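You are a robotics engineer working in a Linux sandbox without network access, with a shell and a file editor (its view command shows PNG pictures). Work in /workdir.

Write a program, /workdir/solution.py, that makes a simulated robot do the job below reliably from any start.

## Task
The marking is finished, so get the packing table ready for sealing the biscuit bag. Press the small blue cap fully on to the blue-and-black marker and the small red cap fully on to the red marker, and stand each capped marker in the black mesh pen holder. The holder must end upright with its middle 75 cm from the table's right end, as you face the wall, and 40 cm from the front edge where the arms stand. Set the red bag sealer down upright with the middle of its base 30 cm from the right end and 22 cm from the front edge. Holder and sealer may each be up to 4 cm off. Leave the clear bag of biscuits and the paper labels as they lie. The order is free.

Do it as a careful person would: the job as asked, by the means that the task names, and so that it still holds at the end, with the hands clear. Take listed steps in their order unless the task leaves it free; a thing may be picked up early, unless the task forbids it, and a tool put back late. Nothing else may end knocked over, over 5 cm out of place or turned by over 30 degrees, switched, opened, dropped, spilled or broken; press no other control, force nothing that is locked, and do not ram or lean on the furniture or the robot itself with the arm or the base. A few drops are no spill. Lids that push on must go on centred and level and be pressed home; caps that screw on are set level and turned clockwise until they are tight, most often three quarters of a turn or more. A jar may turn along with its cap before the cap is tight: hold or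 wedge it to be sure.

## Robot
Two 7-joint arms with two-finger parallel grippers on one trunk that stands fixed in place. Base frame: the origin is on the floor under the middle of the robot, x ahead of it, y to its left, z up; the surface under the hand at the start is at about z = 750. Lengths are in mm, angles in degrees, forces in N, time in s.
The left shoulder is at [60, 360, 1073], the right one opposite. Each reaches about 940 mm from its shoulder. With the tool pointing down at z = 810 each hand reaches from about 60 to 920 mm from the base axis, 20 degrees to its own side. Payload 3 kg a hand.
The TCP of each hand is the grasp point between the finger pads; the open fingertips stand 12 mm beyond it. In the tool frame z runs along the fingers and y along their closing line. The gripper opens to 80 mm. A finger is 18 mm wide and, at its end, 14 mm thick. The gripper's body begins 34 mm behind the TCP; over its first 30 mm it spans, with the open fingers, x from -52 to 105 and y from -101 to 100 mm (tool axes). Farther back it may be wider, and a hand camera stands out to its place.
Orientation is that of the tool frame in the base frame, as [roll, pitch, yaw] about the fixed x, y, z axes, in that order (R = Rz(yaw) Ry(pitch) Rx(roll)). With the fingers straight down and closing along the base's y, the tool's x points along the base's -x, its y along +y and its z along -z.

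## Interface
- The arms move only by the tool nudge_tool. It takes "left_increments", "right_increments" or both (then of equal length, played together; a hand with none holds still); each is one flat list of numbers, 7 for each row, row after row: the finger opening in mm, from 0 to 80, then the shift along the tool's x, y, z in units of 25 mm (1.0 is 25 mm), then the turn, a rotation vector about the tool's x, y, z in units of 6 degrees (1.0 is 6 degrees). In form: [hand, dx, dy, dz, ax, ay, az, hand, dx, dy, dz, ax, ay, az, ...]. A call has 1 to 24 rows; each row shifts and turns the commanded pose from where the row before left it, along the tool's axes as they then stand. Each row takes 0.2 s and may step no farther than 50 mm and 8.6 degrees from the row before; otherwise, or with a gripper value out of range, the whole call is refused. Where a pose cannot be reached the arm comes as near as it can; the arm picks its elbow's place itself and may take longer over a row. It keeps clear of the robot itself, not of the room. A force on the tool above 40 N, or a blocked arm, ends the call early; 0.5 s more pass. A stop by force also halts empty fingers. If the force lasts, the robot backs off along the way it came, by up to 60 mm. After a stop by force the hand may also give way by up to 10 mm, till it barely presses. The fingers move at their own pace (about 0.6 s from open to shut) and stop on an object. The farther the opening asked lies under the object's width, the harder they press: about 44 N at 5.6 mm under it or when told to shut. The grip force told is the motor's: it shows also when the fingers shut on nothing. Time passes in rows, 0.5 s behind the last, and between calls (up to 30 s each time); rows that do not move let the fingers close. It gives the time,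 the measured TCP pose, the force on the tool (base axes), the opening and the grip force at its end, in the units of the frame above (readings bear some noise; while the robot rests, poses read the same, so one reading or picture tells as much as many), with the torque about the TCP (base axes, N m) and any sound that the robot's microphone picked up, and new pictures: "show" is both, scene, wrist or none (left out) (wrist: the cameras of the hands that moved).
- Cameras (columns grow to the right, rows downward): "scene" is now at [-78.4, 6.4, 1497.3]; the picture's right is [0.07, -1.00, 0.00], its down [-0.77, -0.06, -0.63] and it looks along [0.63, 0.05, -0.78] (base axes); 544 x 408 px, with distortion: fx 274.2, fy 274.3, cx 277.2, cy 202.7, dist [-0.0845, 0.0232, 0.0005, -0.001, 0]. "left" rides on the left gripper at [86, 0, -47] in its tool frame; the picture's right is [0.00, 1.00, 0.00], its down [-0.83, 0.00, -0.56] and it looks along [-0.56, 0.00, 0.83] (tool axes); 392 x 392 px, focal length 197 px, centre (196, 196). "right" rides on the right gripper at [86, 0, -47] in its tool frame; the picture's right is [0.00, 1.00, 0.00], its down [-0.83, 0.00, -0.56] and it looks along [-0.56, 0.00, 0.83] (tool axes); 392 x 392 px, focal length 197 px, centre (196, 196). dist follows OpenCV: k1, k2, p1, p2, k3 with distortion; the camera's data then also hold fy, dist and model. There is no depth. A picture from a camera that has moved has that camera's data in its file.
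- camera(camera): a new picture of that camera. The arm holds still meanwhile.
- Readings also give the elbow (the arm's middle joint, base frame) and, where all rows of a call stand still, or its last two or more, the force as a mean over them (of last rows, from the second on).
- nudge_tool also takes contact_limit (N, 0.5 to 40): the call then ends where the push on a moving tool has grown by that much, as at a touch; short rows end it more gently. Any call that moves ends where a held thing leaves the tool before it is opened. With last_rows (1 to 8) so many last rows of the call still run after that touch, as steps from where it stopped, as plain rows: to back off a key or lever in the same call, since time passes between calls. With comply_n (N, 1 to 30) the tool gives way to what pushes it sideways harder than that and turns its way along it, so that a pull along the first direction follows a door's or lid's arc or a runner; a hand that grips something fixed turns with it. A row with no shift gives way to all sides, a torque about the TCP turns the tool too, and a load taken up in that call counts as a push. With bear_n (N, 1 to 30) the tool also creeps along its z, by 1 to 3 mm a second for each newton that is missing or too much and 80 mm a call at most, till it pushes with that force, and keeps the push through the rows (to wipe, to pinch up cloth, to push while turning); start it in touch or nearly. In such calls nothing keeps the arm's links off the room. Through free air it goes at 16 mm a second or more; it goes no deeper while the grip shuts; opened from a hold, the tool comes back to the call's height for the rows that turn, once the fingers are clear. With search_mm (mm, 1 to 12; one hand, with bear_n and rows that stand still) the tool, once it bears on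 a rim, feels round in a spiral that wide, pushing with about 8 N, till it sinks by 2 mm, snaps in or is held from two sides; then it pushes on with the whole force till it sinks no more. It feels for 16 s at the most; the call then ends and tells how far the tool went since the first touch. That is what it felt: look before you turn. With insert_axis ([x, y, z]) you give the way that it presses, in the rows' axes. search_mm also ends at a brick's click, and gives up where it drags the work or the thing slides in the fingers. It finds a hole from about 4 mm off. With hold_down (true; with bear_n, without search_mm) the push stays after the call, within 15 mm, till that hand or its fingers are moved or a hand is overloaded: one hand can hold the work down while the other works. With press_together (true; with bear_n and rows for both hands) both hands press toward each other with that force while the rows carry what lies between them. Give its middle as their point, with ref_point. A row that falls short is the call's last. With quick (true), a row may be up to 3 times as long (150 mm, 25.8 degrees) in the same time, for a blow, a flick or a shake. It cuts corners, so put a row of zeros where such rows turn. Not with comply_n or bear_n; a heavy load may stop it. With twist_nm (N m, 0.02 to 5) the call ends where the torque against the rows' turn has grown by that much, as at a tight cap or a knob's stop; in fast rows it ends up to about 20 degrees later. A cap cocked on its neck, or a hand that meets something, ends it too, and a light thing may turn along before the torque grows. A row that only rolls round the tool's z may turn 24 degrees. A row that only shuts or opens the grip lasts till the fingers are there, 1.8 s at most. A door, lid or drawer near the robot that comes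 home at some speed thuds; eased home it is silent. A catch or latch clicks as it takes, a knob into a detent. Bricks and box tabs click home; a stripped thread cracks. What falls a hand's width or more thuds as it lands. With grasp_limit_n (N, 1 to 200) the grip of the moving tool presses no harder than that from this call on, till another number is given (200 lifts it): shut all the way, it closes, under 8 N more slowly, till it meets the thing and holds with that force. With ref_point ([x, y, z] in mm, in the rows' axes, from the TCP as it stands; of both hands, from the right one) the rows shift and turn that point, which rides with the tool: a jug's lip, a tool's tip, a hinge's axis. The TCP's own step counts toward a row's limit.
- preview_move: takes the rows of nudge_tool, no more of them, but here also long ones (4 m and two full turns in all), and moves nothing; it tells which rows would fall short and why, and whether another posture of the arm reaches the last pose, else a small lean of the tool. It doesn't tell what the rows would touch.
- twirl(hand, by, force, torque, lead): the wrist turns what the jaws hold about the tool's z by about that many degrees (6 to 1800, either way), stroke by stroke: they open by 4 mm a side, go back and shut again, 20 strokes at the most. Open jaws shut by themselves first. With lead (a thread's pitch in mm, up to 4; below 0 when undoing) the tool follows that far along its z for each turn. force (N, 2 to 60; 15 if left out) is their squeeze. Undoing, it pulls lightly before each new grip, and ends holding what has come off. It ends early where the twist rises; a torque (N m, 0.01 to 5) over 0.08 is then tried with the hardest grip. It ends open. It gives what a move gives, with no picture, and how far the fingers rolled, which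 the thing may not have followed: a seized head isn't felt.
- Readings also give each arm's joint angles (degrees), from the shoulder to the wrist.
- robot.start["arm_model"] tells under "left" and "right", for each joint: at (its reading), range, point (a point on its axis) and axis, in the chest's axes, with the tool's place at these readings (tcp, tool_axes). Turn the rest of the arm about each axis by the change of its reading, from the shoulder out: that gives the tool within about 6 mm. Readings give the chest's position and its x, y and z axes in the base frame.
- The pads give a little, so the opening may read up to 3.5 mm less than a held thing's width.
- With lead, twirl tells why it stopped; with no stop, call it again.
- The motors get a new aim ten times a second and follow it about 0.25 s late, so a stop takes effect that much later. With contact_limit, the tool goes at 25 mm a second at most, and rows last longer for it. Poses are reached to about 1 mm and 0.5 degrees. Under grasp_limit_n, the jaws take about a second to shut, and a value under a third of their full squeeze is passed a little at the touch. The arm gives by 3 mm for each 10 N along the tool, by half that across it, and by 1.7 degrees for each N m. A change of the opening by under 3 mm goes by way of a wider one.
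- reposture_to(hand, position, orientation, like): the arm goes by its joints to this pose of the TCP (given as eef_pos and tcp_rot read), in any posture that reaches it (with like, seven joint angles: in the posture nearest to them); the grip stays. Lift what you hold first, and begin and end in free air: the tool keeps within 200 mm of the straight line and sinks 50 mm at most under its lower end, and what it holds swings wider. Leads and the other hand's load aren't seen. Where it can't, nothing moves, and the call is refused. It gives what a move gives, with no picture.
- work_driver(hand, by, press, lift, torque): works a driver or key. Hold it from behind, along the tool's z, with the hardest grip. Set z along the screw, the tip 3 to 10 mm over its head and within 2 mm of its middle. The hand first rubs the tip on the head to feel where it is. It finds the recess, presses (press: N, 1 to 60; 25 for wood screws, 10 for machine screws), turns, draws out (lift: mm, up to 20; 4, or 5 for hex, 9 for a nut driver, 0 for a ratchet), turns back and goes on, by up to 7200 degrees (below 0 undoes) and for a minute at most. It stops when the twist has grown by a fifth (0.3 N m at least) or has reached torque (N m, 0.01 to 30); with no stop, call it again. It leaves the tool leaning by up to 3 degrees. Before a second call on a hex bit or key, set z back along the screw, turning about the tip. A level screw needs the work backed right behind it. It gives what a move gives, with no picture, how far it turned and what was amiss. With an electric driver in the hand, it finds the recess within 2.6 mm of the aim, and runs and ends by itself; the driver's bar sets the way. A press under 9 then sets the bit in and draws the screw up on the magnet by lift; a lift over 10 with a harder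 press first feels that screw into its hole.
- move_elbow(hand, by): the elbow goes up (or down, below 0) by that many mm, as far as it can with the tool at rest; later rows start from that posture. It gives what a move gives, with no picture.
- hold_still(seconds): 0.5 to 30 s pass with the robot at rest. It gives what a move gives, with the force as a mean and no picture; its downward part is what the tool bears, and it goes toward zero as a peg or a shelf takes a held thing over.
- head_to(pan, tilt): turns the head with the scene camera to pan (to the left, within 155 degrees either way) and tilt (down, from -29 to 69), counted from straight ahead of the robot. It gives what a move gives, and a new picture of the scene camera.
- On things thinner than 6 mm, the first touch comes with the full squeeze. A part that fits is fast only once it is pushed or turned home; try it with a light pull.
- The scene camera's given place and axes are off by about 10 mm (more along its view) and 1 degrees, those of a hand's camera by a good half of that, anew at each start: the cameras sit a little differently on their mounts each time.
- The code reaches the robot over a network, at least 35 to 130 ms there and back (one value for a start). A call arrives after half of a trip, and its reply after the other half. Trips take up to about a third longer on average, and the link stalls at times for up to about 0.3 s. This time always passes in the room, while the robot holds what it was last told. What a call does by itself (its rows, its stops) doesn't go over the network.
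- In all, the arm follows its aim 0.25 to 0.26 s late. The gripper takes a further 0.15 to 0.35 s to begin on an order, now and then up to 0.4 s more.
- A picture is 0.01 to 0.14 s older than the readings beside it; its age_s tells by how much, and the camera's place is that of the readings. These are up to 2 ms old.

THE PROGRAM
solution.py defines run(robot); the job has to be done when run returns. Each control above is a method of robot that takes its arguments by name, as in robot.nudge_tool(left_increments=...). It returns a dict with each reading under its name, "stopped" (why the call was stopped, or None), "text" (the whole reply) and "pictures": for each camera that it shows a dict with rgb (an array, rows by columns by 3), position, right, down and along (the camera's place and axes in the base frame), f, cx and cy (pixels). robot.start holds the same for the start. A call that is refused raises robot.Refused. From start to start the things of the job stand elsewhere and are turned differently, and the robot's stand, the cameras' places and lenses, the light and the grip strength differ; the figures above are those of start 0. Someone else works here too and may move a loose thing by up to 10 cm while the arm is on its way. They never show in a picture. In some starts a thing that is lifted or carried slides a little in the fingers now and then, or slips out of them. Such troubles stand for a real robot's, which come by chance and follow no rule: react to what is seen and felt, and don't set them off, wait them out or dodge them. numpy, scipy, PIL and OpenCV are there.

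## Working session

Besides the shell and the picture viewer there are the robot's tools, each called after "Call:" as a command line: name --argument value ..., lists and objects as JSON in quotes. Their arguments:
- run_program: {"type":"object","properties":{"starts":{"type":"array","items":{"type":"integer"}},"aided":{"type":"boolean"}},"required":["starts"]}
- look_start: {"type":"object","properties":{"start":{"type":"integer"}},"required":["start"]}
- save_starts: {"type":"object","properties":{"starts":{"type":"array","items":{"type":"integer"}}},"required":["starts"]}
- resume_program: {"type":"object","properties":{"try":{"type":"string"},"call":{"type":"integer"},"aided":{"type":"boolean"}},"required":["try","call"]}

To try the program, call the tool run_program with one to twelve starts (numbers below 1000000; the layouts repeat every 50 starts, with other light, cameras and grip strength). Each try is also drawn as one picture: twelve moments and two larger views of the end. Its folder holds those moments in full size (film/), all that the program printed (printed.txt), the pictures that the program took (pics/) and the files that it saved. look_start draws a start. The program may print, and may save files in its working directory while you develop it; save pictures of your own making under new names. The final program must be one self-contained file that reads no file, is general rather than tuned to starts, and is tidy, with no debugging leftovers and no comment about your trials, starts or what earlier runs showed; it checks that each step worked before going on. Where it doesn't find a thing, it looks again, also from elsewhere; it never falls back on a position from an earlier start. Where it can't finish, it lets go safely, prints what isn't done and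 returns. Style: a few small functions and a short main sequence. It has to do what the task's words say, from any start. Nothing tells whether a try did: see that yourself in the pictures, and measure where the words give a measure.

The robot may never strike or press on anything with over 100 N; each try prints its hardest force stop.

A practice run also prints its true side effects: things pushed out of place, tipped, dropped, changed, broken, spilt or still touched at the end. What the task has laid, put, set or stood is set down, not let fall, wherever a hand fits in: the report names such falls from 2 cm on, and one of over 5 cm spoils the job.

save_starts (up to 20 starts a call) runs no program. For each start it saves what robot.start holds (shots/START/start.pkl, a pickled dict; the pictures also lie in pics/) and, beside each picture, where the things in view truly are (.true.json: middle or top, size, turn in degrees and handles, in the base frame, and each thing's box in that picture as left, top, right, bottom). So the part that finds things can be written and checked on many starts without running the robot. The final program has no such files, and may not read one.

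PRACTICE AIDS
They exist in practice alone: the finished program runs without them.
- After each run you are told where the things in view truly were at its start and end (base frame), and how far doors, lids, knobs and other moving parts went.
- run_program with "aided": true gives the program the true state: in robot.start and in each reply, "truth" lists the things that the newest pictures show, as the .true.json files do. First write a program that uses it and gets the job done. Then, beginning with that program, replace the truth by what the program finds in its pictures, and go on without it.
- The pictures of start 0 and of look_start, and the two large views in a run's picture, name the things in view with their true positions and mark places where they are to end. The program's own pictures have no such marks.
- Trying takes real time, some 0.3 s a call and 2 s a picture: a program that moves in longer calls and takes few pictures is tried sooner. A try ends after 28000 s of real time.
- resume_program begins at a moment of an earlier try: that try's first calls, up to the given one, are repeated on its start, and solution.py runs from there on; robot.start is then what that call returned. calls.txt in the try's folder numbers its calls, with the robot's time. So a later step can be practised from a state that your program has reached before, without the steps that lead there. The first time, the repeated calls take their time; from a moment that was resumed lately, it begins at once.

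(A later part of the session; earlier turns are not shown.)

```bash
cd /workdir; ls; ls dev; wc -l dev/p1_see.py dev/p2_arm.py dev/p3_job.py dev/tail.py
```

```text
dev
pics
runs
shots
solution.py
start0
tmp
tools_truth.py
build.sh
calfit.py
calls.py
data.py
e1.py
e2.py
e3.py
e4.py
e5.py
e6.py
e7.py
e8.py
geo2.py
kin.py
lib0.py
mont.py
p1_see.py
p2_arm.py
p3_job.py
padfit.py
replay.py
sealgeo.py
t_find.py
t_hold.py
t_insp.py
t_meas.py
t_pad.py
t_survey.py
tail.py
util.py
x_survey.py
  450 dev/p1_see.py
  235 dev/p2_arm.py
  502 dev/p3_job.py
   82 dev/tail.py
 1269 total
```

```bash
cd /workdir; cat dev/p1_see.py
```

```text
"""Get the packing table ready: cap both markers, stand them in the pen holder, place holder and sealer.

Lengths are in mm and angles in degrees; a pose is a 4 x 4 matrix in the base frame.
"""
from collections import Counter
from copy import copy
from itertools import product

import cv2
import numpy as np
from scipy.optimize import least_squares
from scipy.spatial import ConvexHull
from scipy.spatial.distance import cdist
from scipy.spatial.transform import Rotation

TABLE_Z, TABLE_DEPTH, WORK_WIDTH = 750.0, 730.0, 1200.0
GOALS = {"holder": (400.0, 750.0), "sealer": (220.0, 300.0)}  # from the front edge, from the right end
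X, Y, Z = np.eye(3)
inv, norm = np.linalg.inv, np.linalg.norm


class Setback(Exception):
    """A step did not work; the robot looks again and has another go."""


class NoWay(Setback):
    """An arm has no clear way to any of the poses asked for."""


# ---------------------------------------------------------------- poses

def pose(at=(0, 0, 0), turn=(0, 0, 0)):
    """The pose at a point, turned by a rotation vector."""
    T = np.eye(4)
    T[:3, :3] = cv2.Rodrigues(np.radians(np.asarray(turn, float)))[0]
    T[:3, 3] = at
    return T


def aimed(at, z, x):
    """The pose at a point with this z axis and its x axis as near as can be to x."""
    z = np.asarray(z, float) / norm(z)
    y = np.cross(z, x)
    y /= norm(y)
    T = pose(at)
    T[:3, :3] = np.column_stack([np.cross(y, z), y, z])
    return T


def place(T, points):
    return np.asarray(points, float) @ T[:3, :3].T + T[:3, 3]


def turn_between(A, B):
    """The rotation vector, in base axes, that takes A's axes to B's."""
    return Rotation.from_matrix(B[:3, :3] @ A[:3, :3].T).as_rotvec(degrees=True)


def apart(A, B):
    return norm(A[:3, 3] - B[:3, 3])


def heading(direction):
    return np.degrees(np.arctan2(direction[1], direction[0]))


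def hand_down(at, yaw=0.0, pitch=0.0):
    """Fingers down, camera toward the robot at yaw 0; pitch swings the fingers away from the camera."""
    return pose(at, Z * yaw) @ pose(turn=Y * (180 - pitch))


# ---------------------------------------------------------------- the things and their shapes

def rod(*rings):
    """A round convex solid along z from (z, radius) pairs."""
    angles = np.linspace(0, 2 * np.pi, 16, endpoint=False)
    return np.array([[r * np.cos(a), r * np.sin(a), z] for z, r in rings for a in angles])


def box(xs, ys, zs):
    return np.array(list(product(xs, ys, zs)), float)


def rounded_square(half, z, corner=10.0):
    ring = pose(turn=Z * 11.25)[:3, :3] @ rod((z, corner)).T
    return ring.T + np.sign(ring.T) * [half - corner, half - corner, 0]


def pad_shape(opening):
    """The dark finger pads, in the tool frame."""
    half = np.array([[9.5, 0.5, -6.1], [9.7, 8.7, -6.4], [7.1, 3.9, 9.7], [8.5, 9.4, 8.3], [6.9, -0.3, 9.8]])
    pad = np.vstack([half, half * [-1, 1, 1]]) + [0, opening / 2, 0]
    return [("dark", pad), ("dark", pad * [1, -1, 1])]


def finger_solids(opening, sides=(1, -1)):
    """What the fingers hide, in the tool frame."""
    y = opening / 2
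    tip = box((-9.5, 9.5), (y, y + 15), (-9, 10))
    root = np.vstack([box((-10, 10), (y + 7, y + 20), (-7,)), box((-11, 11), (y + 6, y + 28), (-24, -35))])
    return [solid * [1, side, 1] for solid in (tip, root) for side in sides]


# A marker's z points to its tip and a cap's z out of its mouth; holder and sealer stand on z = 0.
TIP, MOUTH, CAP_SEAT = 65.0, 13.5, 56.0
HOLDER_RIM, HOLDER_INSIDE, HOLDER_FLOOR = 92.0, 36.5, 4.0
SEALER_ARM = pose((-98, 0, 69), Y * 17.2)
SEATED = pose(Z * CAP_SEAT, Y * 180)
CAP = rod((-MOUTH, 4.1), (-12, 4.4), (MOUTH, 4.8))
DIRECTIONS = np.array([d / norm(d) for d in box(*[range(-2, 3)] * 3) if abs(d).max() == 2])


class Thing:
    """A thing on the table: convex solids, each with the tint that sets it off, and where it is."""

    def __init__(self, kind, colour, width, shape):
        self.kind, self.colour, self.width = kind, colour, width
        self.name = f"{colour} {kind}" if kind in ("marker", "cap") else kind
        self.pose = None
        self.capped, self.in_holder = False, None
        self.reshape(shape)

    def reshape(self, shape):
        self.shape, self.planes = shape, []
        for _, solid in shape:
            normals = np.vstack([ConvexHull(solid).equations[:, :3], DIRECTIONS])
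            normals = np.unique(normals.round(4), axis=0)
            self.planes.append((normals.T, (solid @ normals.T).max(axis=0)))
        points = np.vstack([np.linspace(solid[:, None], solid, 13).reshape(-1, 3) for _, solid in shape])
        cell = max(6, norm(np.ptp(points, axis=0)) / 16)
        self.filling = points[np.unique((points / cell).round(), axis=0, return_index=True)[1]]

    def set_capped(self, capped):
        self.capped = capped
        self.reshape(marker_shape(self.colour, capped))

    def distance(self, points):
        local = place(inv(self.pose), points)
        return np.min([(local @ normals - offsets).max(axis=1) for normals, offsets in self.planes], axis=0)


def marker_shape(colour, capped=False):
    front = (colour, place(SEATED, CAP)) if capped else ("dark", rod((42, 3.1), (50, 3.1), (56, 1.7)))
    return [(colour, rod((-TIP, 4.2), (-42, 5.1), (-18, 4.6))),
            ("any", rod((-18, 4.5), (42, 4.5))), front]


def known_things():
    holder = np.vstack([rounded_square(37, 0), rounded_square(41.5, 89), rounded_square(40.5, HOLDER_RIM)])
    base = np.vstack([box((-117, 117), (-34.5, 34.5), (3, 40)), box((-116, 116), (-27, 27), (57,))])
    arm = np.vstack([box((-10, 10), (-11, 11), (-8,)), box((-10, 10), (-18, 18), (220,))])
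    things = [Thing("sealer", "red", 36.5, [("red", base), ("red", place(SEALER_ARM, arm))]),
              Thing("holder", "dark", 2.3, [("dark", holder)])]
    things += [Thing("marker", colour, 8.4, marker_shape(colour)) for colour in ("blue", "red")]
    things += [Thing("cap", colour, 9.6, [(colour, CAP)]) for colour in ("blue", "red")]
    things += [Thing("bag", "yellow", 0, [("yellow", rod((0, 70), (26, 55)))]),
               Thing("wall", "any", 0, [("any", box((TABLE_DEPTH, 2000), (-2000, 3000), (0, 1500)))])]
    return {thing.name: thing for thing in things}


# ---------------------------------------------------------------- seeing

class View:
    """A picture, the pose of its camera, and maps of how strongly each tint shows."""

    def __init__(self, picture, camera):
        self.camera, self.f = camera, picture["f"]
        self.middle = np.array([picture["cx"], picture["cy"]]) - 0.5
        rgb = cv2.GaussianBlur(picture["rgb"].astype(np.float32), (0, 0), 0.6)
        rgb /= np.median(rgb[:len(rgb) * 3 // 5].reshape(-1, 3), axis=0) + 1
        r, g, b = cv2.split(rgb)
        self.tint = {"red": r - 1.5 * g, "blue": b - 1.5 * g, "dark": -(r + g + b) / 3, "any": g,
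                     "table": np.log((r + b + 0.1) / (2 * g + 0.1))}
        self.tint["red"] = np.maximum(self.tint["red"], -0.6)
        self.tint["blue"] = np.maximum(self.tint["blue"], -0.6)
        self.patches = {"red": r > 1.45 * np.maximum(g, b) + 0.06, "blue": b > 1.3 * np.maximum(g, r) + 0.05,
                        "dark": cv2.blur(rgb.max(axis=2), (5, 5)) < 0.3,
                        "yellow": (np.minimum(r, g) > 1.5 * b + 0.05) & (g > 0.7 * r)}
        usual = cv2.medianBlur((g * 100).clip(0, 255).astype(np.uint8), 31) / 100
        self.bare = ((abs(g - usual) < 0.3 * usual) & ~np.any(list(self.patches.values()), axis=0)).astype(np.float32)
        self.clear = np.ones(g.shape, np.float32)

    def relative_to(self, frame):
        view = copy(self)
        view.camera = inv(frame) @ self.camera
        return view

    def local(self, points):
        return (points - self.camera[:3, 3]) @ self.camera[:3, :3]

    def pixels(self, points):
        local = self.local(points)
        return local[..., :2] / np.maximum(local[..., 2:], 5) * self.f + self.middle

    def on_level(self, pixels, z):
        """Where the rays through these pixels meet the level z."""
        rays = np.insert((pixels - self.middle) / self.f, 2, 1, axis=-1) @ self.camera[:3, :3].T
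        return self.camera[:3, 3] + rays * ((z - self.camera[2, 3]) / np.minimum(rays[..., 2:], -0.05))

    def hull(self, solid):
        return cv2.convexHull(self.pixels(solid).clip(-3000, 3000).astype(np.float32))

    def hide(self, solids):
        for solid in solids:
            if self.local(solid)[:, 2].max() > 20:
                cv2.fillConvexPoly(self.clear, self.hull(solid).round().astype(np.int32), 0)


def sample(image, pixels):
    flat = pixels.astype(np.float32).reshape(-1, pixels.shape[-2], 2)
    return cv2.remap(image, flat, None, cv2.INTER_LINEAR).reshape(pixels.shape[:-1])


def outline(view, shape, T):
    """For each solid: its tint, points of its silhouette (thing's frame) and their outward normals (picture)."""
    solids = [place(T, solid) for _, solid in shape]
    if min(view.local(solid)[:, 2].min() for solid in solids) < 15:
        return
    hulls = [view.hull(solid) for solid in solids]
    for k, (tint, solid) in enumerate(shape):
        flat = view.pixels(solids[k])
        ring = cv2.convexHull(flat.astype(np.float32), returnPoints=False)[:, 0]
        sides = flat[np.roll(ring, -1)] - flat[ring]
        lengths = norm(sides, axis=1) + 1e-9
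        ends = np.cumsum(lengths)
        count = int(np.clip(ends[-1] / 2, 12, 70))
        along = (np.arange(count) + 0.5) * ends[-1] / count
        side = np.searchsorted(ends, along)
        share = ((ends[side] - along) / lengths[side])[:, None]
        points = share * solid[ring[side]] + (1 - share) * solid[np.roll(ring, -1)[side]]
        normals = (sides[:, ::-1] * [1, -1] / lengths[:, None])[side]
        outer = np.array([all(cv2.pointPolygonTest(hull, tuple(p), False) < 0
                              for hull in hulls[:k] + hulls[k + 1:])
                          for p in view.pixels(place(T, points)) + normals * 0.7])
        if outer.any():
            yield tint, points[outer], normals[outer]


def contrast(view, tint, pixels, normals, span):
    """How much more of the tint lies just inside these pixels than just outside."""
    step = sample(view.tint[tint], pixels - normals * span) - sample(view.tint[tint], pixels + normals * span)
    seen = np.minimum(*(sample(view.clear, pixels + normals * s) for s in (-span, span))) > 0.9
    return (abs(step) if tint == "any" else step) * seen, seen


def scan(shape, views, T, shifts, span):
    """The best of the shifted poses by the contrast along the silhouette, and its score."""
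    total, count = np.zeros(len(shifts)), np.zeros(len(shifts))
    for view in views:
        for tint, points, normals in outline(view, shape, T):
            step, seen = contrast(view, tint, view.pixels(place(T, points) + shifts[:, None]), normals, span)
            total += step.clip(-0.3, 0.6).sum(axis=1)
            count += seen.sum(axis=1)
    scores = total / (count + 0.3 * count.max() + 1)
    return scores.max(), pose(shifts[scores.argmax()]) @ T


def edges(views, shape, T, reach):
    """Match points of the silhouette to the nearest strong edges, up to so many pixels away."""
    steps = np.arange(-reach, reach + 0.1, 0.5)
    for view in views:
        for tint, points, normals in outline(view, shape, T):
            pixels = view.pixels(place(T, points))
            step, seen = contrast(view, tint, pixels[:, None] + normals[:, None] * steps[:, None],
                                  normals[:, None], 1.0)
            best = (step * np.exp(-0.5 * (steps / reach) ** 2)).argmax(axis=1)
            strength = step[np.arange(len(best)), best]
            peak = (step - 0.6 * strength[:, None]).clip(0) * (abs(steps - steps[best, None]) < 2.1)
            offset = peak @ steps / (peak.sum(axis=1) + 1e-9)
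            keep = seen[:, abs(steps) < 1.1].all(axis=1)
            weight = ((strength - 0.04) / 0.12).clip(0, 1)
            yield view, points[keep], normals[keep], (pixels + normals * offset[:, None])[keep], weight[keep]


def fit(shape, views, T, slack, reaches=(6, 3, 2, 2), within=1.3):
    """Fit a pose to the views. slack gives how far it may be off along and about its own axes (0: not at all).

    Returns the pose, the share of its visible silhouette that lies on edges, and how many points that is.
    """
    slack = np.asarray(slack, float)
    free, x = np.diag(slack)[slack > 0], np.zeros(np.count_nonzero(slack))

    def moved(x):
        return T @ pose(*(x @ free).reshape(2, 3))

    def misses(x, matches):
        P = moved(x)
        return [((view.pixels(place(P, points)) - found) * normals).sum(axis=1)
                for view, points, normals, found, _ in matches]

    for reach in reaches:
        matches = list(edges(views, shape, moved(x), reach))
        weights = np.concatenate([[]] + [match[4] for match in matches])
        if len(weights) < 8:
            return T, 0.0, 0
        x = least_squares(lambda x: np.r_[np.concatenate(misses(x, matches)) * weights, x], x,
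                          loss="cauchy", f_scale=max(0.7, reach / 4), x_scale="jac", max_nfev=12).x
    good = (abs(np.concatenate(misses(x, matches))) < within) & (weights > 0.4)
    return moved(x), good.mean(), good.sum()


def grid(*axes):
    return box(*[np.arange(-reach, reach + 0.01, step) for reach, step in axes])


def camera_pose(picture):
    return aimed(picture["position"], picture["along"], picture["right"])


def find_mount(pictures, opening, mount):
    """The camera's true pose in the tool frame, from where the finger pads show, and how well they fit."""
    views = [View(picture, np.eye(4)) for picture in pictures]
    shape = pad_shape(opening)
    _, tool = scan(shape, views, inv(mount), grid((13, 1.3), (13, 1.3), (39, 3)), 3)
    shape = [(tint, place(tool, solid)) for tint, solid in shape]
    shift, share, _ = fit(shape, views, np.eye(4), (8, 8, 20, 0.12, 0.12, 0.3))
    return inv(shift @ tool), share


def find_table(views):
    """The pose of the table's front right corner, from the two edges at which its colour ends."""
    along, best = np.arange(-1000.0, 1000.0, 3), (0, None)
    ground = box(along, along, (0,)).reshape(len(along), len(along), 3)
    for yaw in range(-12, 13, 2):
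        T = pose((500, -300, TABLE_Z), Z * yaw)
        peaks = []
        for axis in (0, 1):
            total = count = 0
            for view in views:
                pixels = view.pixels(place(T, ground[150:-150, 150:-150]))
                tint, seen = sample(view.tint["table"], pixels), sample(view.clear, pixels) > 0.9
                tint, seen = np.moveaxis(tint, axis, 0), np.moveaxis(seen, axis, 0)
                both = seen[6:] & seen[:-6]
                total = total + ((tint[6:] - tint[:-6]).clip(-0.15, 0.15) * both).sum(axis=1)
                count = count + both.sum(axis=1)
            scores = np.convolve(total / (count + 100), np.ones(5) / 5, "same")
            peaks.append((scores.max(), along[153 + scores.argmax()]))
        if min(score for score, _ in peaks) > 0.015 and peaks[0][0] + peaks[1][0] > best[0]:
            best = peaks[0][0] + peaks[1][0], T @ pose((peaks[0][1], peaks[1][1], 0))
    return best[1]


def blobs(view, colour, z, areas):
    """Patches of a colour whose area on the level z is in this range: their middles and headings."""
    count, labels, stats, _ = cv2.connectedComponentsWithStats((view.patches[colour] * view.clear).astype(np.uint8))
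    for k in 1 + np.flatnonzero(stats[1:, 4] >= 4):
        points = view.on_level(np.argwhere(labels == k)[:, ::-1].astype(float), z)
        middle = points.mean(axis=0)
        if areas[0] < len(points) * (view.local(middle)[2] / view.f) ** 2 < areas[1]:
            yield middle, heading(np.linalg.svd(points - middle, full_matrices=False)[2][0])


def lying(at, yaw):
    return aimed((*at[:2], TABLE_Z + 4.9), pose(turn=Z * yaw)[:3, 0], Z)


def guesses(thing, view):
    """For each patch that could be the thing: its middle, poses to start from, and how far to look around them."""
    if thing.kind == "sealer":
        for at, _ in blobs(view, "red", TABLE_Z + 70, (4000, 90000)):
            yield at, [pose((*at[:2], TABLE_Z), Z * yaw) for yaw in range(0, 360, 12)], (108, 9)
    elif thing.kind == "holder":
        for at, _ in blobs(view, "dark", TABLE_Z + 35, (1800, 25000)):
            yield at, [pose((*at[:2], TABLE_Z), Z * yaw) for yaw in range(0, 90, 9)], (64, 4)
    elif thing.kind == "marker":
        for at, yaw in blobs(view, thing.colour, TABLE_Z + 5, (130, 1000)):
            turns = [yaw + flip + off for flip in (0, 180) for off in (-8, -4, 0, 4, 8)]
            yield at, [lying(at, turn) @ pose(Z * 41.5) for turn in turns], (8, 2)
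    else:
        for at, _ in blobs(view, thing.colour, TABLE_Z + MOUTH, (20, 520)):
            yield at, [aimed(at, -Z, X)], (8, 2)
        for at, yaw in blobs(view, thing.colour, TABLE_Z + 5, (60, 520)):
            yield at, [lying(at, yaw + off) for off in (-15, 0, 15)], (6, 2)


def is_lying(T):
    return abs(T[2, 2]) < 0.5


def on_table(thing, T):
    """The nearest pose in which the thing rests on the table."""
    if thing.kind in ("sealer", "holder"):
        return aimed((*T[:2, 3], TABLE_Z), Z, T[:3, 0])
    if thing.kind == "cap" and not is_lying(T):
        return aimed((*T[:2, 3], TABLE_Z + MOUTH), -Z, X)
    return lying(T[:3, 3], heading(T[:2, 2]))


def on_work_area(table, point):
    depth, width, _ = place(inv(table), point)
    return -40 < depth < TABLE_DEPTH and -40 < width < WORK_WIDTH


def fit_on_table(thing, views, T):
    if thing.kind in ("sealer", "holder"):
        return fit(thing.shape, views, T, (15, 15, 0, 0, 0, 12), (7, 5, 4, 3), 2.5)
    return fit(thing.shape, views, T, (0, 15, 15, 12, 0, 0) if is_lying(T) else (15, 15, 0, 0, 0, 0))


def find(thing, views, table, others):
    """The pose of a thing on the table, or None. Patches that are part of the other things are passed over."""
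    found = [] if thing.pose is None else [fit_on_table(thing, views, on_table(thing, thing.pose))]
    tried = []
    for view in [] if found and found[0][1] > 0.8 and found[0][2] > 20 else views:
        taken = [view.hull(place(other.pose, solid)) for other in others for _, solid in other.shape
                 if other.colour == thing.colour or other.kind in ("sealer", "holder")]
        for at, poses, around in guesses(thing, view):
            if (on_work_area(table, at)
                    and all(cv2.pointPolygonTest(hull, tuple(view.pixels(at)), True) < -1.5 for hull in taken)
                    and all(norm(at - before) > 0.5 * around[0] for before in tried)):
                tried.append(at)
                shifts = grid(around, around, (0, 1))
                _, T = max((scan(thing.shape, views, T, shifts, 1 + around[1] / 3) for T in poses), key=lambda s: s[0])
                found.append(fit_on_table(thing, views, T))
    T, share, count = max(found, key=lambda f: f[1] * min(f[2], 40), default=(None, 0, 0))
    thing.dbg = (round(share, 2), count, len(found))
    return T if share > 0.5 and count >= (10 if thing.kind == "cap" else 25) else None


def shows_colour(views, colour, points):
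    """The share of these points that show the colour, over the views that see them."""
    seen = np.array([sample(view.clear, view.pixels(points)) > 0.9 for view in views])
    coloured = np.array([sample(view.patches[colour].astype(np.float32), view.pixels(points)) for view in views])
    return (coloured * seen).sum() / (seen.sum() + 1e-9)


def clutter(views, points):
    """The share of these points of the table that no view shows to be bare."""
    return 1 - np.max([sample(view.bare * view.clear, view.pixels(points)) for view in views], axis=0).mean(axis=-1)


def find_biscuits(views, table):
    spots = [at for view in views for at, _ in blobs(view, "yellow", TABLE_Z + 10, (80, 9000))
             if on_work_area(table, at)]
    return pose((*np.median(spots, axis=0)[:2], TABLE_Z)) if spots else None


def find_hold(shape, views, hold, give):
    """How a rod sits between the fingers, from views in the tool frame. It may have turned, and slid by give."""
    shifts = grid((give, 2), (0, 1), (give, 2))
    starts = [(scan(shape, views, pose(turn=Y * angle) @ hold, shifts, 1.5), angle) for angle in range(-30, 31, 3)]
    (_, best), _ = max(starts, key=lambda s: s[0][0] * (1 - abs(s[1]) / 150 - apart(s[0][1], hold) / 400))
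    fits = []
    for T in (hold, best):
        shift, share, count = fit([(tint, place(T, solid)) for tint, solid in shape], views, np.eye(4),
                                  (give / 2, 0, give / 2, 0, 6, 0), (3, 2, 2))
        fits.append((count * (1.1 if T is hold else 1), share, shift @ T))
    _, share, T = max(fits, key=lambda f: f[0])
    find_hold.dbg = round(share, 2), int(_)
    return T if share > 0.4 else hold
```

```bash
cd /workdir; cat dev/p2_arm.py
```

```text
# ---------------------------------------------------------------- the arms

OPEN, FINGERTIP = 80.0, 12.4
HAND_BALLS = np.array([(0, y, z, 33) for y in (-69, -35, 0, 35, 69) for z in (-67, -96)]
                      + [(0, y, -50, 16) for y in (-86, -52, -17, 17, 52, 86)]
                      + [(86, 0, -57, 22), (55, 0, -68, 22), (0, 0, -140, 50), (0, 0, -195, 55)], float)


def raised(T, by):
    return pose(Z * by) @ T


def glide(A, B, step=40.0, laps=0):
    """The poses of the rows from A to B: a straight line, swinging the tool's axis and rolling about it."""
    axis = np.cross(A[:3, 2], B[:3, 2])
    swing = axis / (norm(axis) + 1e-12) * np.degrees(np.arctan2(norm(axis), A[:3, 2] @ B[:3, 2]))
    roll = heading((inv(pose(turn=swing) @ A) @ B)[:2, 0])
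    roll -= 360 * laps * np.sign(roll)
    count = int(np.ceil(max(apart(A, B) / step, (norm(swing) + abs(roll)) / min(8.0, 2 + step / 5)) - 1e-6))
    path = []
    for share in np.linspace(0, 1, count + 1)[1:]:
        path.append(pose(turn=swing * share) @ A @ pose(turn=Z * roll * share))
        path[-1][:3, 3] = A[:3, 3] + (B[:3, 3] - A[:3, 3]) * share
    return path


def legs(poses):
    return [T for A, B in zip(poses, poses[1:]) for T in glide(A, B, 25)]


class Arm:
    """One arm with its gripper and camera. It may hold a thing (load) at a pose in the tool frame (hold)."""

    def __init__(self, cell, side):
        start = cell.robot.start
        self.cell, self.side, self.outward = cell, side, 1 if side == "left" else -1
        self.model = {key: np.array(value, float) for key, value in start["arm_model"][side].items()}
        self.chest = aimed(start["chest position"], start["chest axes"][2], start["chest axes"][0])
        self.shoulder = place(self.chest, self.model["point"][0])
        self.opening, self.load, self.hold, self.taken_at = OPEN, None, None, None
        self.given = self.mount = inv(self.pose) @ camera_pose(start["pictures"][side])

    def read(self, what):
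        return np.array(self.cell.readings[f"{self.side}_{what}"], float)

    @property
    def pose(self):
        return pose(self.read("eef_pos"), Rotation.from_euler("xyz", self.read("tcp_rot"), True).as_rotvec(True))

    @property
    def other(self):
        return self.cell.right if self.side == "left" else self.cell.left

    # -- where it can go

    def chain(self, joints):
        """The tool's pose, and a point and the axis of each joint, at these joint angles."""
        T, points, axes = self.chest, [], []
        for point, axis, angle in zip(self.model["point"], self.model["axis"], joints - self.model["at"]):
            points.append(place(T, point))
            axes.append(T[:3, :3] @ axis)
            turn = pose(turn=axis * angle)
            turn[:3, 3] = point - turn[:3, :3] @ point
            T = T @ turn
        tool = aimed(self.model["tcp"], self.model["tool_axes"][2], self.model["tool_axes"][0])
        return T @ tool, np.array(points), np.array(axes)

    def solve(self, goal, joints):
        """Joint angles near these that reach the goal well inside their ranges, or None."""
        low, high = self.model["range"].T
        for _ in range(6):
            T, points, axes = self.chain(joints)
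            miss = np.r_[(goal[:3, 3] - T[:3, 3]) / 300, np.radians(turn_between(T, goal))]
            if norm(miss) < 0.006:
                return joints if (low + 8 < joints).all() and (joints < high - 8).all() and joints[3] > 42 else None
            jacobian = np.hstack([np.cross(axes, T[:3, 3] - points) / 300, axes]).T
            joints = joints + np.degrees(jacobian.T @ np.linalg.solve(jacobian @ jacobian.T + 0.002 * np.eye(6), miss))
        return None

    def hand_balls(self, opening):
        """Balls (x, y, z, radius) that fill the hand and what it holds, in the tool frame."""
        fingers = [(x, side * (opening / 2 + y), z, r) for side in (1, -1)
                   for x, y, z, r in ((-3, 7, 5, 7.4), (3, 7, 5, 7.4), (0, 10, -10, 11), (0, 14, -25, 13))]
        load = np.insert(place(self.hold, self.load.filling), 3, 0, axis=1) if self.load else np.zeros((0, 4))
        return np.vstack([HAND_BALLS, fingers, load])

    def link_balls(self, joints):
        _, points, _ = self.chain(joints)
        links = [np.linspace(points[a], points[b], count) for a, b, count in ((1, 3, 4), (3, 5, 7))]
        return np.insert(np.vstack(links), 3, 66, axis=1)

    def balls(self, path, opening):
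        hand = self.hand_balls(opening)
        return np.vstack([np.column_stack([place(T, hand[:, :3]), hand[:, 3]]) for T in path])

    def body(self):
        return np.vstack([self.balls([self.pose], self.read("gripper_width")),
                          self.link_balls(self.read("joint angles"))])

    def room(self, balls, ignore=()):
        """How far the balls stay from the things on the table, the wall and the other arm."""
        points, radii = balls[:, :3], balls[:, 3]
        gaps = [thing.distance(points) for thing in self.cell.obstacles() if thing not in ignore]
        if self.other not in ignore:
            other = self.other.body()
            gaps.append((cdist(points, other[:, :3]) - other[:, 3]).min(axis=1))
        return min(((gap - radii).min() for gap in gaps), default=np.inf)

    def trace(self, path, joints):
        """The joint angles along a path, or None if it leaves the arm's reach."""
        angles = [joints]
        for T in path:
            angles.append(self.solve(T, angles[-1]))
            if angles[-1] is None:
                return None
        return angles

    def follow(self, path, joints, margin, opening, ignore=()):
        """The joint angles at the end of a path that is in reach and clear by the margin, else None."""
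        if not path:
            return joints
        balls = self.balls(path, opening)
        if (balls[:, 2] - balls[:, 3]).min() < TABLE_Z - 4 or self.room(balls, ignore) < margin:
            return None
        angles = self.trace(path, joints)
        if angles and self.room(np.vstack([self.link_balls(q) for q in angles[1:]]), ignore) >= margin:
            return angles[-1]
        return None

    def can_do(self, poses, margin, opening, ignore=()):
        """Whether the arm, coming from its usual posture, could pass straight through these poses."""
        path = poses[:1] + legs(poses)
        if self.room(self.balls(path, opening), ignore) < margin:
            return False
        usual = self.model["at"]
        ways = (self.trace(glide(self.chain(usual)[0], poses[0], 80, laps), usual) for laps in (0, 1))
        return any(way and self.follow(path, way[-1], margin, opening, ignore) is not None for way in ways)

    def routes(self, goal, step):
        """Paths to the goal, low ones first, then ones by way of the arm's own side. A load goes straight if it can."""
        start = self.pose
        top = max(start[2, 3], goal[2, 3])
        heights = ([0, top] if self.load else [top, 0]) + [top + rise for rise in (30, 70, 130, 200, 290)]
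        for aside, height, laps in product((False, True), heights, (0, 1)):
            up, over = (raised(T, max(0, height - T[2, 3])) for T in (start, goal))
            middle = up.copy()
            if aside:
                middle[:2, 3] = 470, 260 * self.outward
            yield (glide(start, up, step) + glide(up, middle, step) + glide(middle, over, step, laps)
                   + glide(over, goal, step))

    def plan(self, options, opening, ignore=(), step=40.0):
        """Of options (a pose to go to, then poses to pass straight through), the first that has a clear way.

        Returns its number and the path to its first pose. The straight legs may touch what is to be ignored.
        """
        joints, present = self.read("joint angles"), self.room(self.body())
        for margin in (20, 8, 2):
            for number, poses in enumerate(options):
                if not self.can_do(poses, margin / 2, opening, ignore):
                    continue
                for path in self.routes(poses[0], step):
                    there = self.follow(path, joints, min(margin, present - 2), opening)
                    if there is not None and self.follow(legs(poses), there, margin / 2, opening, ignore) is not None:
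                        return number, path
        raise NoWay(f"no clear way for the {self.side} arm")

    # -- moving

    def play(self, path, **options):
        """Run rows through these poses; returns why the arm was stopped, or None."""
        poses = [self.pose] + path
        steps = [inv(A) @ B for A, B in zip(poses, poses[1:])]
        rows = [[self.opening, *T[:3, 3] / 25, *turn_between(np.eye(4), T) / 6] for T in steps]
        for first in range(0, len(rows), 24):
            increments = {f"{self.side}_increments": np.ravel(rows[first:first + 24]).tolist()}
            stopped = self.cell.call("nudge_tool", **increments, **options)["stopped"]
            for arm in (self, self.other):
                if arm.load and arm.read("gripper_width") < 0.4 * arm.load.width:
                    lost, arm.load = arm.load, None
                    raise Setback(f"the {lost.name} slipped out of the fingers")
            if stopped:
                return stopped
        return None

    def move(self, goal, step=40.0, **options):
        return self.play(glide(self.pose, goal, step), **options)

    def settle(self, goal, within=0.5):
        """Move, and mend the small miss that a move leaves."""
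        for _ in range(4):
            if apart(self.pose, goal) < within and norm(turn_between(self.pose, goal)) < 2 * within:
                return
            if self.move(goal):
                raise Setback(f"the {self.side} arm met something")
        if apart(self.pose, goal) > within + 2:
            raise Setback(f"the {self.side} arm fell short")

    def reach(self, options, ignore=(), step=40.0):
        """Go to the first pose of the first option that can be done, and return that option's number."""
        number, path = self.plan(options, self.read("gripper_width") if self.load else self.opening, ignore, step)
        if self.play(path):
            raise Setback(f"the {self.side} arm met something on its way")
        self.settle(options[number][0], 6)
        return number

    def set_fingers(self, opening):
        self.opening = opening
        self.play([self.pose] * 5)
        return float(self.read("gripper_width"))

    # -- looking

    def snap(self):
        return self.cell.robot.camera(camera=self.side)["pictures"][self.side]

    def calibrate(self, pictures):
        """Find the camera's true place on the hand from pictures taken with open fingers."""
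        mount, share = find_mount(pictures, float(self.read("gripper_width")), self.given)
        if share > 0.5:
            self.mount = mount

    def view(self, picture):
        tool = camera_pose(picture) @ inv(self.given)
        view = View(picture, tool @ self.mount)
        view.hide(place(tool, solid) for solid in finger_solids(self.read("gripper_width")))
        other = self.other.pose
        nearer = np.sign(place(inv(other), view.camera[:3, 3])[1])
        view.hide(place(other, solid) for solid in finger_solids(self.other.read("gripper_width"), [nearer]))
        return view

    def look(self):
        return self.view(self.snap())
```

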